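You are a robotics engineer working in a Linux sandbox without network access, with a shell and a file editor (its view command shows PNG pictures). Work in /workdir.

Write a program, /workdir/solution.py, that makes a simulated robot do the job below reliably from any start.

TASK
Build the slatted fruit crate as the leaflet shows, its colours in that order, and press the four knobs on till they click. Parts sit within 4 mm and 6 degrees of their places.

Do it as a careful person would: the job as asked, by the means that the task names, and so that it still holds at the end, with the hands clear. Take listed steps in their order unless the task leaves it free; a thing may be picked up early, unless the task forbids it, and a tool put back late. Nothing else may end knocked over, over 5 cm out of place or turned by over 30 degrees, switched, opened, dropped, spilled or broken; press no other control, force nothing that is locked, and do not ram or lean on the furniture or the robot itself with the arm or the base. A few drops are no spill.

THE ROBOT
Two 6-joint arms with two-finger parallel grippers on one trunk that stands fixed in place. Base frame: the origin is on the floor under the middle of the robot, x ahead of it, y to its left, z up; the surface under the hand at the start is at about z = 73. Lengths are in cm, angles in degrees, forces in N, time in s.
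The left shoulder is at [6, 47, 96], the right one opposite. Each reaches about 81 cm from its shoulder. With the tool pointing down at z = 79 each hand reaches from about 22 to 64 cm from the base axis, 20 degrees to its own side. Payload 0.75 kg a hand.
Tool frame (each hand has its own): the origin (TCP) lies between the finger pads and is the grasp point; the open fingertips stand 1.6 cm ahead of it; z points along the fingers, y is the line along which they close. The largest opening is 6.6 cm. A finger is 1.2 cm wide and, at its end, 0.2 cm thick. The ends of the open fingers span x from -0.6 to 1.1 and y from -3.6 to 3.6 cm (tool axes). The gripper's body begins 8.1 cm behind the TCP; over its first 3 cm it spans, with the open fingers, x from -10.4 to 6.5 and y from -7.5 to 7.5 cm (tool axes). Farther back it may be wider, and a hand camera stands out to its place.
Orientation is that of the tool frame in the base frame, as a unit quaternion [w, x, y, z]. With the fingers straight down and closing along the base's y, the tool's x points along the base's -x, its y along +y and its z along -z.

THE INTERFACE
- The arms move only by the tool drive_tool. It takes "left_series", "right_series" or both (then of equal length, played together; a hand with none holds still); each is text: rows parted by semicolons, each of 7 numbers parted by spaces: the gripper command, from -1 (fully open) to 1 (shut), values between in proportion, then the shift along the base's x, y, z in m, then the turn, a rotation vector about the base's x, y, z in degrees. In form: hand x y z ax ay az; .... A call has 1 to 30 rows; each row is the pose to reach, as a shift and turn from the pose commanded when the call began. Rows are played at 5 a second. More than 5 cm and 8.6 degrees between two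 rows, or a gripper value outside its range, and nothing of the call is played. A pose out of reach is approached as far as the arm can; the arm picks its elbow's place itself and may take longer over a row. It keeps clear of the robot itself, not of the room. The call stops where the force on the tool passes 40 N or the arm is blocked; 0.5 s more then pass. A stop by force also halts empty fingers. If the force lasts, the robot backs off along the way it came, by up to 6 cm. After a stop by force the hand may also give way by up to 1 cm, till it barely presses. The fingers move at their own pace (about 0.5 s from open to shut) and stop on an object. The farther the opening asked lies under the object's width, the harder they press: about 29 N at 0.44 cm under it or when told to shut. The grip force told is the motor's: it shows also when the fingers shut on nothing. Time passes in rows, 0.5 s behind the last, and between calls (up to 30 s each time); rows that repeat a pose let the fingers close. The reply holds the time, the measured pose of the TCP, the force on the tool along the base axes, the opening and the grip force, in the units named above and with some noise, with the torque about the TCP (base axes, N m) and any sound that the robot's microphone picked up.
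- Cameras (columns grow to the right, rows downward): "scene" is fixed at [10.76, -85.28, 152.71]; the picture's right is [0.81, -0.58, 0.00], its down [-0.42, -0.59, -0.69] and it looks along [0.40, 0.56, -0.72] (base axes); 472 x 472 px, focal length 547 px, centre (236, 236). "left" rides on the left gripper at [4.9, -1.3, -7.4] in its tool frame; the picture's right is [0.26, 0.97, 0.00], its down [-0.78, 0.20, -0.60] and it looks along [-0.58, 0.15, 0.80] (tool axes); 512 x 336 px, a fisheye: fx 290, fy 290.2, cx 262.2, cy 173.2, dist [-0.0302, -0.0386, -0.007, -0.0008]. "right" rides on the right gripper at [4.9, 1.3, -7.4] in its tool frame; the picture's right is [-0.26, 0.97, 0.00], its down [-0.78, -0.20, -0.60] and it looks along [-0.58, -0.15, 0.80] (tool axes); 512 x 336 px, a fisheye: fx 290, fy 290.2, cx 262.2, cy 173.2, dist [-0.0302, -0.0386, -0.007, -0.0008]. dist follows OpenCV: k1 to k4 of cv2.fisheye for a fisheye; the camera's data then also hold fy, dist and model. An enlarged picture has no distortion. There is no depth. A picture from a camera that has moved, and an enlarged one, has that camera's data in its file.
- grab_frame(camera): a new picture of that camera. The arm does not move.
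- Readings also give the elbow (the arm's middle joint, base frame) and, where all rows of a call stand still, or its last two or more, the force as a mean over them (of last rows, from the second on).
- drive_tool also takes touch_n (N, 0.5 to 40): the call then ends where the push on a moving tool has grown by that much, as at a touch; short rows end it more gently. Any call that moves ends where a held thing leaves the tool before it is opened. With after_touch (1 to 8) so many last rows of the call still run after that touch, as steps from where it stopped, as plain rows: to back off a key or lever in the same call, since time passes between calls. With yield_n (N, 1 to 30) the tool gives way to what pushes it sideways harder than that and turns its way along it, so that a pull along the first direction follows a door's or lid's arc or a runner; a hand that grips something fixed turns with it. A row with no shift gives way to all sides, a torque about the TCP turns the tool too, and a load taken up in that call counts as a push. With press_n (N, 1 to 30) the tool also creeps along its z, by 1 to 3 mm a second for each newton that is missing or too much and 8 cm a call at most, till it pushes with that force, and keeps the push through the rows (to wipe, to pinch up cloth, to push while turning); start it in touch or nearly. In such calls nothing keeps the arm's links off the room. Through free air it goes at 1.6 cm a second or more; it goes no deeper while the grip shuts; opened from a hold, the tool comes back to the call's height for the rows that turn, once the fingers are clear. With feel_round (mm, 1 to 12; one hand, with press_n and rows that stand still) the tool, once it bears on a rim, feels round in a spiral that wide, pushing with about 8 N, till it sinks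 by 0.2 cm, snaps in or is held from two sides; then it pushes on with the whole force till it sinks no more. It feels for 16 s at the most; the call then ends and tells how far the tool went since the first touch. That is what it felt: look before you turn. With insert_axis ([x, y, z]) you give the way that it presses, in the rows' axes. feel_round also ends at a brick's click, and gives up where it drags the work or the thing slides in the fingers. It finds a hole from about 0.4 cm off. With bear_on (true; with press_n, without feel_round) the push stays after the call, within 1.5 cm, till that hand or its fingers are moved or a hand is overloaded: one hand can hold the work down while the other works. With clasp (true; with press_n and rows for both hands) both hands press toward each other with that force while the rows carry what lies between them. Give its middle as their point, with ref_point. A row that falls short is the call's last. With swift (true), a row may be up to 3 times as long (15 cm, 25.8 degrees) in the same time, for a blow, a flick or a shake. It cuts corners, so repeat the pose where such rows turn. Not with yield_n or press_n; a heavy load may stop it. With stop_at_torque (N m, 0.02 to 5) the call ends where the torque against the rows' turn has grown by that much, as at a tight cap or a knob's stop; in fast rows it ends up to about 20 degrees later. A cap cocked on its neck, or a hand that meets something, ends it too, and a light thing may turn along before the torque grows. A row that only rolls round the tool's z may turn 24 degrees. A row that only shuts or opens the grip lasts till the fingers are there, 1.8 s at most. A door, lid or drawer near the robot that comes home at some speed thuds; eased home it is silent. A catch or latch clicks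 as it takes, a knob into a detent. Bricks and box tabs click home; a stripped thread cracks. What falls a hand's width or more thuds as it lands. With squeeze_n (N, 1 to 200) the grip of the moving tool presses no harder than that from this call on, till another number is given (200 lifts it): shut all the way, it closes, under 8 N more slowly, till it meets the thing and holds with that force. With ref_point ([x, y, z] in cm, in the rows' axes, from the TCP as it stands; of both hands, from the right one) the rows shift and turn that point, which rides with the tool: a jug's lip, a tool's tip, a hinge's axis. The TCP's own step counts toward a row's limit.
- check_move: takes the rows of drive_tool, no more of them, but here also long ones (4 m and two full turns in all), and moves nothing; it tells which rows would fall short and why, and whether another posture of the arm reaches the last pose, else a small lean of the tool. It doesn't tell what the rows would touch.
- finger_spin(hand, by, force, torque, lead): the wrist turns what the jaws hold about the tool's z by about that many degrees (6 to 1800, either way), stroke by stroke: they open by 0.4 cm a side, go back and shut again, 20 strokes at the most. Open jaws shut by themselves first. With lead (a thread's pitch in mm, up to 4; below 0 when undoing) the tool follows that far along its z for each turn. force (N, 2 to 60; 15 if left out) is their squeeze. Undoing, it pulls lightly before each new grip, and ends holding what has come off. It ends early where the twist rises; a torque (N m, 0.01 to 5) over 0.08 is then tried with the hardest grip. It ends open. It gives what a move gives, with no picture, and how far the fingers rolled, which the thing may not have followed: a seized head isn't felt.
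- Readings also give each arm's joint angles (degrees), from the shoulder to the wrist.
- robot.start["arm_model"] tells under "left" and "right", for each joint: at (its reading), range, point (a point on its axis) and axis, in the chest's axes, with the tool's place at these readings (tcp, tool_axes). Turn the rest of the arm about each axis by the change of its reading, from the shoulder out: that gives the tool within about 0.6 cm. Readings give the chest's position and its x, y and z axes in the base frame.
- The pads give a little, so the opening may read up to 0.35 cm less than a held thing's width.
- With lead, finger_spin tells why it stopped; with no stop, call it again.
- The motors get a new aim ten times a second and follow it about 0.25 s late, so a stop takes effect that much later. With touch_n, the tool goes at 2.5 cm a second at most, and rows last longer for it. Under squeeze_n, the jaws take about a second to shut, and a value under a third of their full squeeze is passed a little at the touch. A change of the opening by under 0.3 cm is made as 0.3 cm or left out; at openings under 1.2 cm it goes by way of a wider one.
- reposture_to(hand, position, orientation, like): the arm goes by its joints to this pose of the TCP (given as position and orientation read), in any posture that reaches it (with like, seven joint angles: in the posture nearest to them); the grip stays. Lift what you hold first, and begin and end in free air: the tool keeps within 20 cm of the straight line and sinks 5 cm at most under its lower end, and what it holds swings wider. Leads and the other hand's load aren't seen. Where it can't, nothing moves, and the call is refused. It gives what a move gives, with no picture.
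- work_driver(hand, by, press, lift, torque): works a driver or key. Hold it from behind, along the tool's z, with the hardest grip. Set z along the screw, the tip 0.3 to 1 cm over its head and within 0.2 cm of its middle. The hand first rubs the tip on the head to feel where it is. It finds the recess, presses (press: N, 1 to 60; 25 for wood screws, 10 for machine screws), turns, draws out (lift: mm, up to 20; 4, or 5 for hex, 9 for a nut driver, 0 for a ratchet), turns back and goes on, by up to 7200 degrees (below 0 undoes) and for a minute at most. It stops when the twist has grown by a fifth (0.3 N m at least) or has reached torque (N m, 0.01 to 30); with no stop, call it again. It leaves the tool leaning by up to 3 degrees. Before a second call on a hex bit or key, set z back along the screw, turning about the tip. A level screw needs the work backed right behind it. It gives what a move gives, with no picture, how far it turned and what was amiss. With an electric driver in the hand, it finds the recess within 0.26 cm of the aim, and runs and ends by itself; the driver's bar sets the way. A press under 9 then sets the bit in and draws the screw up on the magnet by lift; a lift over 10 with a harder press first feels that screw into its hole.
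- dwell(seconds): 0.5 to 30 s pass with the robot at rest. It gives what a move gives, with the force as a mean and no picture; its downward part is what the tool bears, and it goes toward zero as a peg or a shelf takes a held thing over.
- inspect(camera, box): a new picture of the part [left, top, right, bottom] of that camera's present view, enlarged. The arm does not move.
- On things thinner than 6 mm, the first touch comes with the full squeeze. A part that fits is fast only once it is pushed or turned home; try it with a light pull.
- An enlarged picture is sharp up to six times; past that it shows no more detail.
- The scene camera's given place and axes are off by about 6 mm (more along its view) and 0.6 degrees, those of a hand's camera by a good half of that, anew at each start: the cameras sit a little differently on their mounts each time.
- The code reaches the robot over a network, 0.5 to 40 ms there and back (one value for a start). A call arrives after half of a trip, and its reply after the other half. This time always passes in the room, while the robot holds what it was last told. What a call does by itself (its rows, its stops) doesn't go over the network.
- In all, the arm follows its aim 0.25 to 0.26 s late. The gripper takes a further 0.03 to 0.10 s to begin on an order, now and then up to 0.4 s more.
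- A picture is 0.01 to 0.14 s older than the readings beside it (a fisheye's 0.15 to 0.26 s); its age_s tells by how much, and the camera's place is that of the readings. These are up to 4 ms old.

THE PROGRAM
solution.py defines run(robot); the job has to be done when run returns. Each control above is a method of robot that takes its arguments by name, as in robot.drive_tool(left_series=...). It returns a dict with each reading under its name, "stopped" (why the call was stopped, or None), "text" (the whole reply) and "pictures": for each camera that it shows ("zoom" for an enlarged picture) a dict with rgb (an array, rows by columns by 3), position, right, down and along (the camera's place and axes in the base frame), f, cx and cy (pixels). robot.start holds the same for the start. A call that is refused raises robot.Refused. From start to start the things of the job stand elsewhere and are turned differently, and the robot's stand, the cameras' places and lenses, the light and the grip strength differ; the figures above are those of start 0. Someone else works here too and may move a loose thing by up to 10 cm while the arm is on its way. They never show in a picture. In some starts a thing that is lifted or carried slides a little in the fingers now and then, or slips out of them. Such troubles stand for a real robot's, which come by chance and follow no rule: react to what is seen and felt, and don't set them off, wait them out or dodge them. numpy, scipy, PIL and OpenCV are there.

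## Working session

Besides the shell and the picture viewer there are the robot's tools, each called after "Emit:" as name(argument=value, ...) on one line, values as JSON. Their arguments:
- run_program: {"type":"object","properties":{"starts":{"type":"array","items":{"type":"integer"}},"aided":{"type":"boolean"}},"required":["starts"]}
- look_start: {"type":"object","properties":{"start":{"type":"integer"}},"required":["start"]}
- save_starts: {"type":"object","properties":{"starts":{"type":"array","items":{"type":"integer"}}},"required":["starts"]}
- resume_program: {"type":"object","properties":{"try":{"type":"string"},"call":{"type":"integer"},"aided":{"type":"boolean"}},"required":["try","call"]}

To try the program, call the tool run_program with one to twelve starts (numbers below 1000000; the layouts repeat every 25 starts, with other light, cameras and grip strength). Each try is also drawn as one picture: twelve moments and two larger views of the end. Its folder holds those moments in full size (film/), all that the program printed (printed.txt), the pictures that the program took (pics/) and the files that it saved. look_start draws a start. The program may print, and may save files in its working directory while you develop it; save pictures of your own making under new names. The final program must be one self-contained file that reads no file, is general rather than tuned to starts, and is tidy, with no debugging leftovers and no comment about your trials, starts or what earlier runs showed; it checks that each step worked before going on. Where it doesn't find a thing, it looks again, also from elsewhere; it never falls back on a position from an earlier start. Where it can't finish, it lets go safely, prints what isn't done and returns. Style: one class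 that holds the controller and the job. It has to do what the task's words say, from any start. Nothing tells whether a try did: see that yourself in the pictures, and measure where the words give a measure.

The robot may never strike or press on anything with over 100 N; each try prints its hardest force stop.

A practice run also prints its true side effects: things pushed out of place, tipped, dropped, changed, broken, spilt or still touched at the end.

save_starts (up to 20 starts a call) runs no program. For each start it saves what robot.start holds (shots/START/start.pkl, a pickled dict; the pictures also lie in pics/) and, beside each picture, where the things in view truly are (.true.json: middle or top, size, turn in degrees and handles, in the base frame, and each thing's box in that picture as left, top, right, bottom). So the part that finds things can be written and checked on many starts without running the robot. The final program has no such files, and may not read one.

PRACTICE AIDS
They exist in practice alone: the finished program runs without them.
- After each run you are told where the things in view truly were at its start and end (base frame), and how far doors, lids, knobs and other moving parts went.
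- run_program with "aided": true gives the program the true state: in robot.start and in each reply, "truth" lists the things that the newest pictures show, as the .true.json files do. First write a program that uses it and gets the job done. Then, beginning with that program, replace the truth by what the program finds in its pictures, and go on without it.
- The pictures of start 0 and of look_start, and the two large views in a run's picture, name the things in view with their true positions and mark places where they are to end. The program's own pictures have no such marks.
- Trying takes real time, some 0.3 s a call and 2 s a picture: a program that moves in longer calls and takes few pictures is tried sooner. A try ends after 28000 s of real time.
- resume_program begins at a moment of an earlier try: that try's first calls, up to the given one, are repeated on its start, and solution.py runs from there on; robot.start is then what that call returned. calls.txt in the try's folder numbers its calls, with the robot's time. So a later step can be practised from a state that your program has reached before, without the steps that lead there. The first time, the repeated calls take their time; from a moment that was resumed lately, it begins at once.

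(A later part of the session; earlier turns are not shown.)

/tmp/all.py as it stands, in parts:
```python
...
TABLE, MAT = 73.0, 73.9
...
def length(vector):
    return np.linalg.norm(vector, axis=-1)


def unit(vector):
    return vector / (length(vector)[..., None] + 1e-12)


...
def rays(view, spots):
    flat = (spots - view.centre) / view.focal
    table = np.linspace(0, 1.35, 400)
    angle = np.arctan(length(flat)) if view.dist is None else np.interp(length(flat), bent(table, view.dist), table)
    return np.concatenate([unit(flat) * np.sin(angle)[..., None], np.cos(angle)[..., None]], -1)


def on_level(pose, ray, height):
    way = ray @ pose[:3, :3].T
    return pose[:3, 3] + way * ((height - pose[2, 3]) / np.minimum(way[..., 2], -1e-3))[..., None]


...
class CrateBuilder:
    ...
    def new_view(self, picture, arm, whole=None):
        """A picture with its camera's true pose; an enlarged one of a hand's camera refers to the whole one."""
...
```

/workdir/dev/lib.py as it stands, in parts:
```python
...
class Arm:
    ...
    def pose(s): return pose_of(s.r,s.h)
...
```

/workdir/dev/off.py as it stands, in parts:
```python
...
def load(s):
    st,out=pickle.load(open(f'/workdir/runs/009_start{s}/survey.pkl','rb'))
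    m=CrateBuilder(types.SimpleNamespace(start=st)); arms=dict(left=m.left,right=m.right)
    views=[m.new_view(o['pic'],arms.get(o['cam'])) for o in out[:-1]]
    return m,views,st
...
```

View /tmp/m.png

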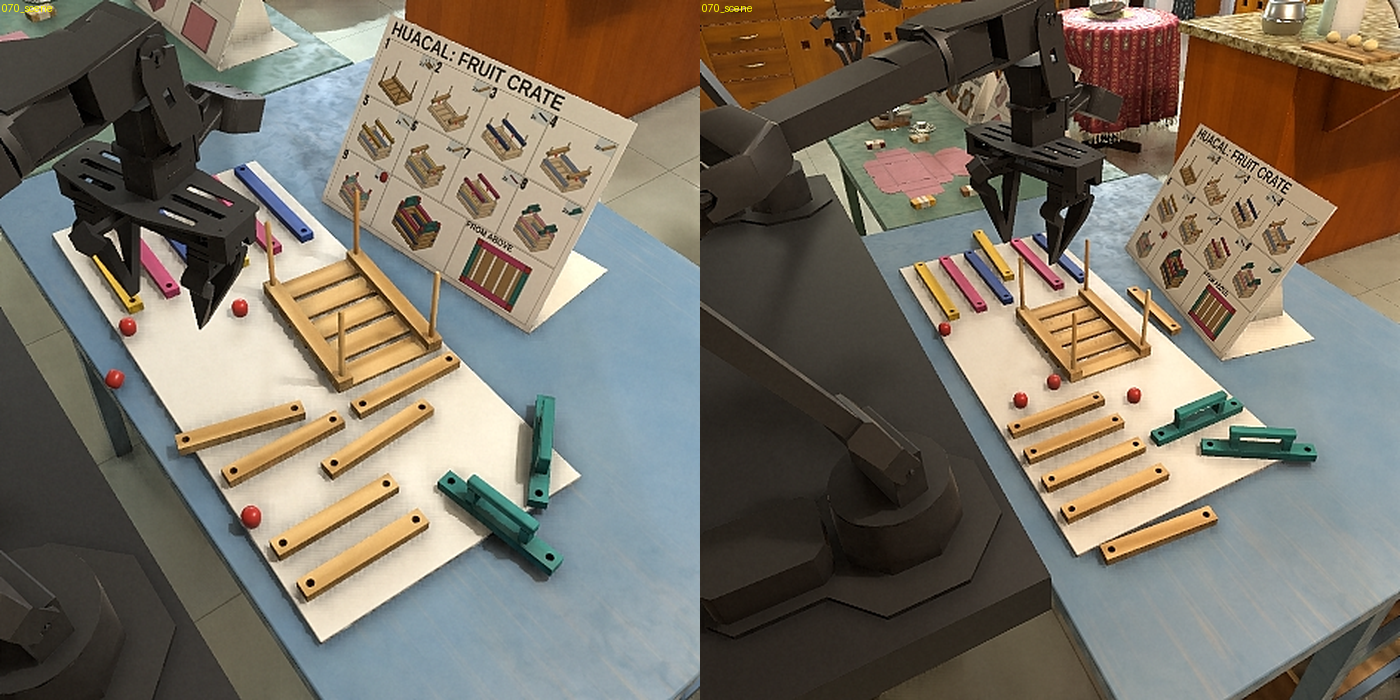

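```bash
cd /workdir; cat > /tmp/a.py <<'EOF'
exec(open('/workdir/dev/off.py').read())
def get(s):
    d,views,st=pickle.load(open(f'/tmp/map{s}.pkl','rb')); m=CrateBuilder.__new__(CrateBuilder); m.__dict__=d
    return m,m.new_view(st['pictures']['scene'],None)
k=472/700
for s,off,(tl,tr,br,bl) in ((0,0,((393,18),(637,123),(529,333),(321,201))),(2,700,((1199,124),(1337,208),(1221,359),(1125,249)))):
    m,v=get(s); R=lambda p: rays(v,(np.array(p,float)-[off,0]+.5)*k-.5)
    b=[on_level(v.pose,R(p),TABLE+.2) for p in (bl,br)]; e=unit(b[1]-b[0])
    for p,bb in zip((tl,tr),b):
        w=v.pose[:3,:3]@R(p); t=v.pose[:3,3]+w*((bb-v.pose[:3,3])@e)/(w@e); d=t-bb
        print(s,bb,t,length(d),np.degrees(np.arctan2(length(d[:2]),d[2])))
    print(m.leaflet[0][[0,2]])
    if s==2:
        for z in (79,81,83.3): print(z,[on_level(v.pose,R(p),z) for p in ((1050,578),(817,176),(1003,490),(980,572))])
        print(on_level(v.pose,R((1052,615)),73))
        print(m.right.shoulder, np.array(m.now['arm_model']['right']['point']))
EOF
OMP_NUM_THREADS=1 python /tmp/a.py
```

```text
0 [69.64  6.13 73.2 ] [85.2   8.59 98.76] 30.025703802386015 31.660527972147907
0 [ 76.26 -35.78  73.2 ] [ 91.05 -33.44  99.63] 30.382374595720275 29.54086950497749
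[[ 74.7  -36.7   73.  ]
 [ 68.06   8.38  73.  ]]
2 [72.33  9.7  73.2 ] [86.76  7.41 99.47] 30.06223719380506 29.077505834809504
2 [ 65.79 -31.48  73.2 ] [ 80.94 -33.88  99.2 ] 30.187341548920873 30.532205893337157
[[ 64.17 -32.86  73.  ]
 [ 71.16  10.95  73.  ]]
79 [array([ 18.77, -57.91,  79.  ]), array([16.67, 71.86, 79.  ]), array([ 19.  , -44.39,  79.  ]), array([ 12.16, -53.66,  79.  ])]
81 [array([ 18.25, -58.97,  81.  ]), array([16.22, 66.52, 81.  ]), array([ 18.47, -45.9 ,  81.  ]), array([ 11.86, -54.87,  81.  ])]
83.3 [array([ 17.65, -60.21,  83.3 ]), array([15.7 , 60.38, 83.3 ]), array([ 17.86, -47.64,  83.3 ]), array([ 11.51, -56.26,  83.3 ])]
[ 18.43 -58.93  73.  ]
[  6.01 -47.01  96.  ] [[  6.   -47.    -4.8 ]
 [  6.   -47.     0.  ]
 [  6.   -47.     0.  ]
 [ 13.61 -40.44  28.89]
 [ 28.76 -27.4   28.46]
 [ 36.34 -20.87  28.24]
 [ 36.25 -20.94  17.77]]
```

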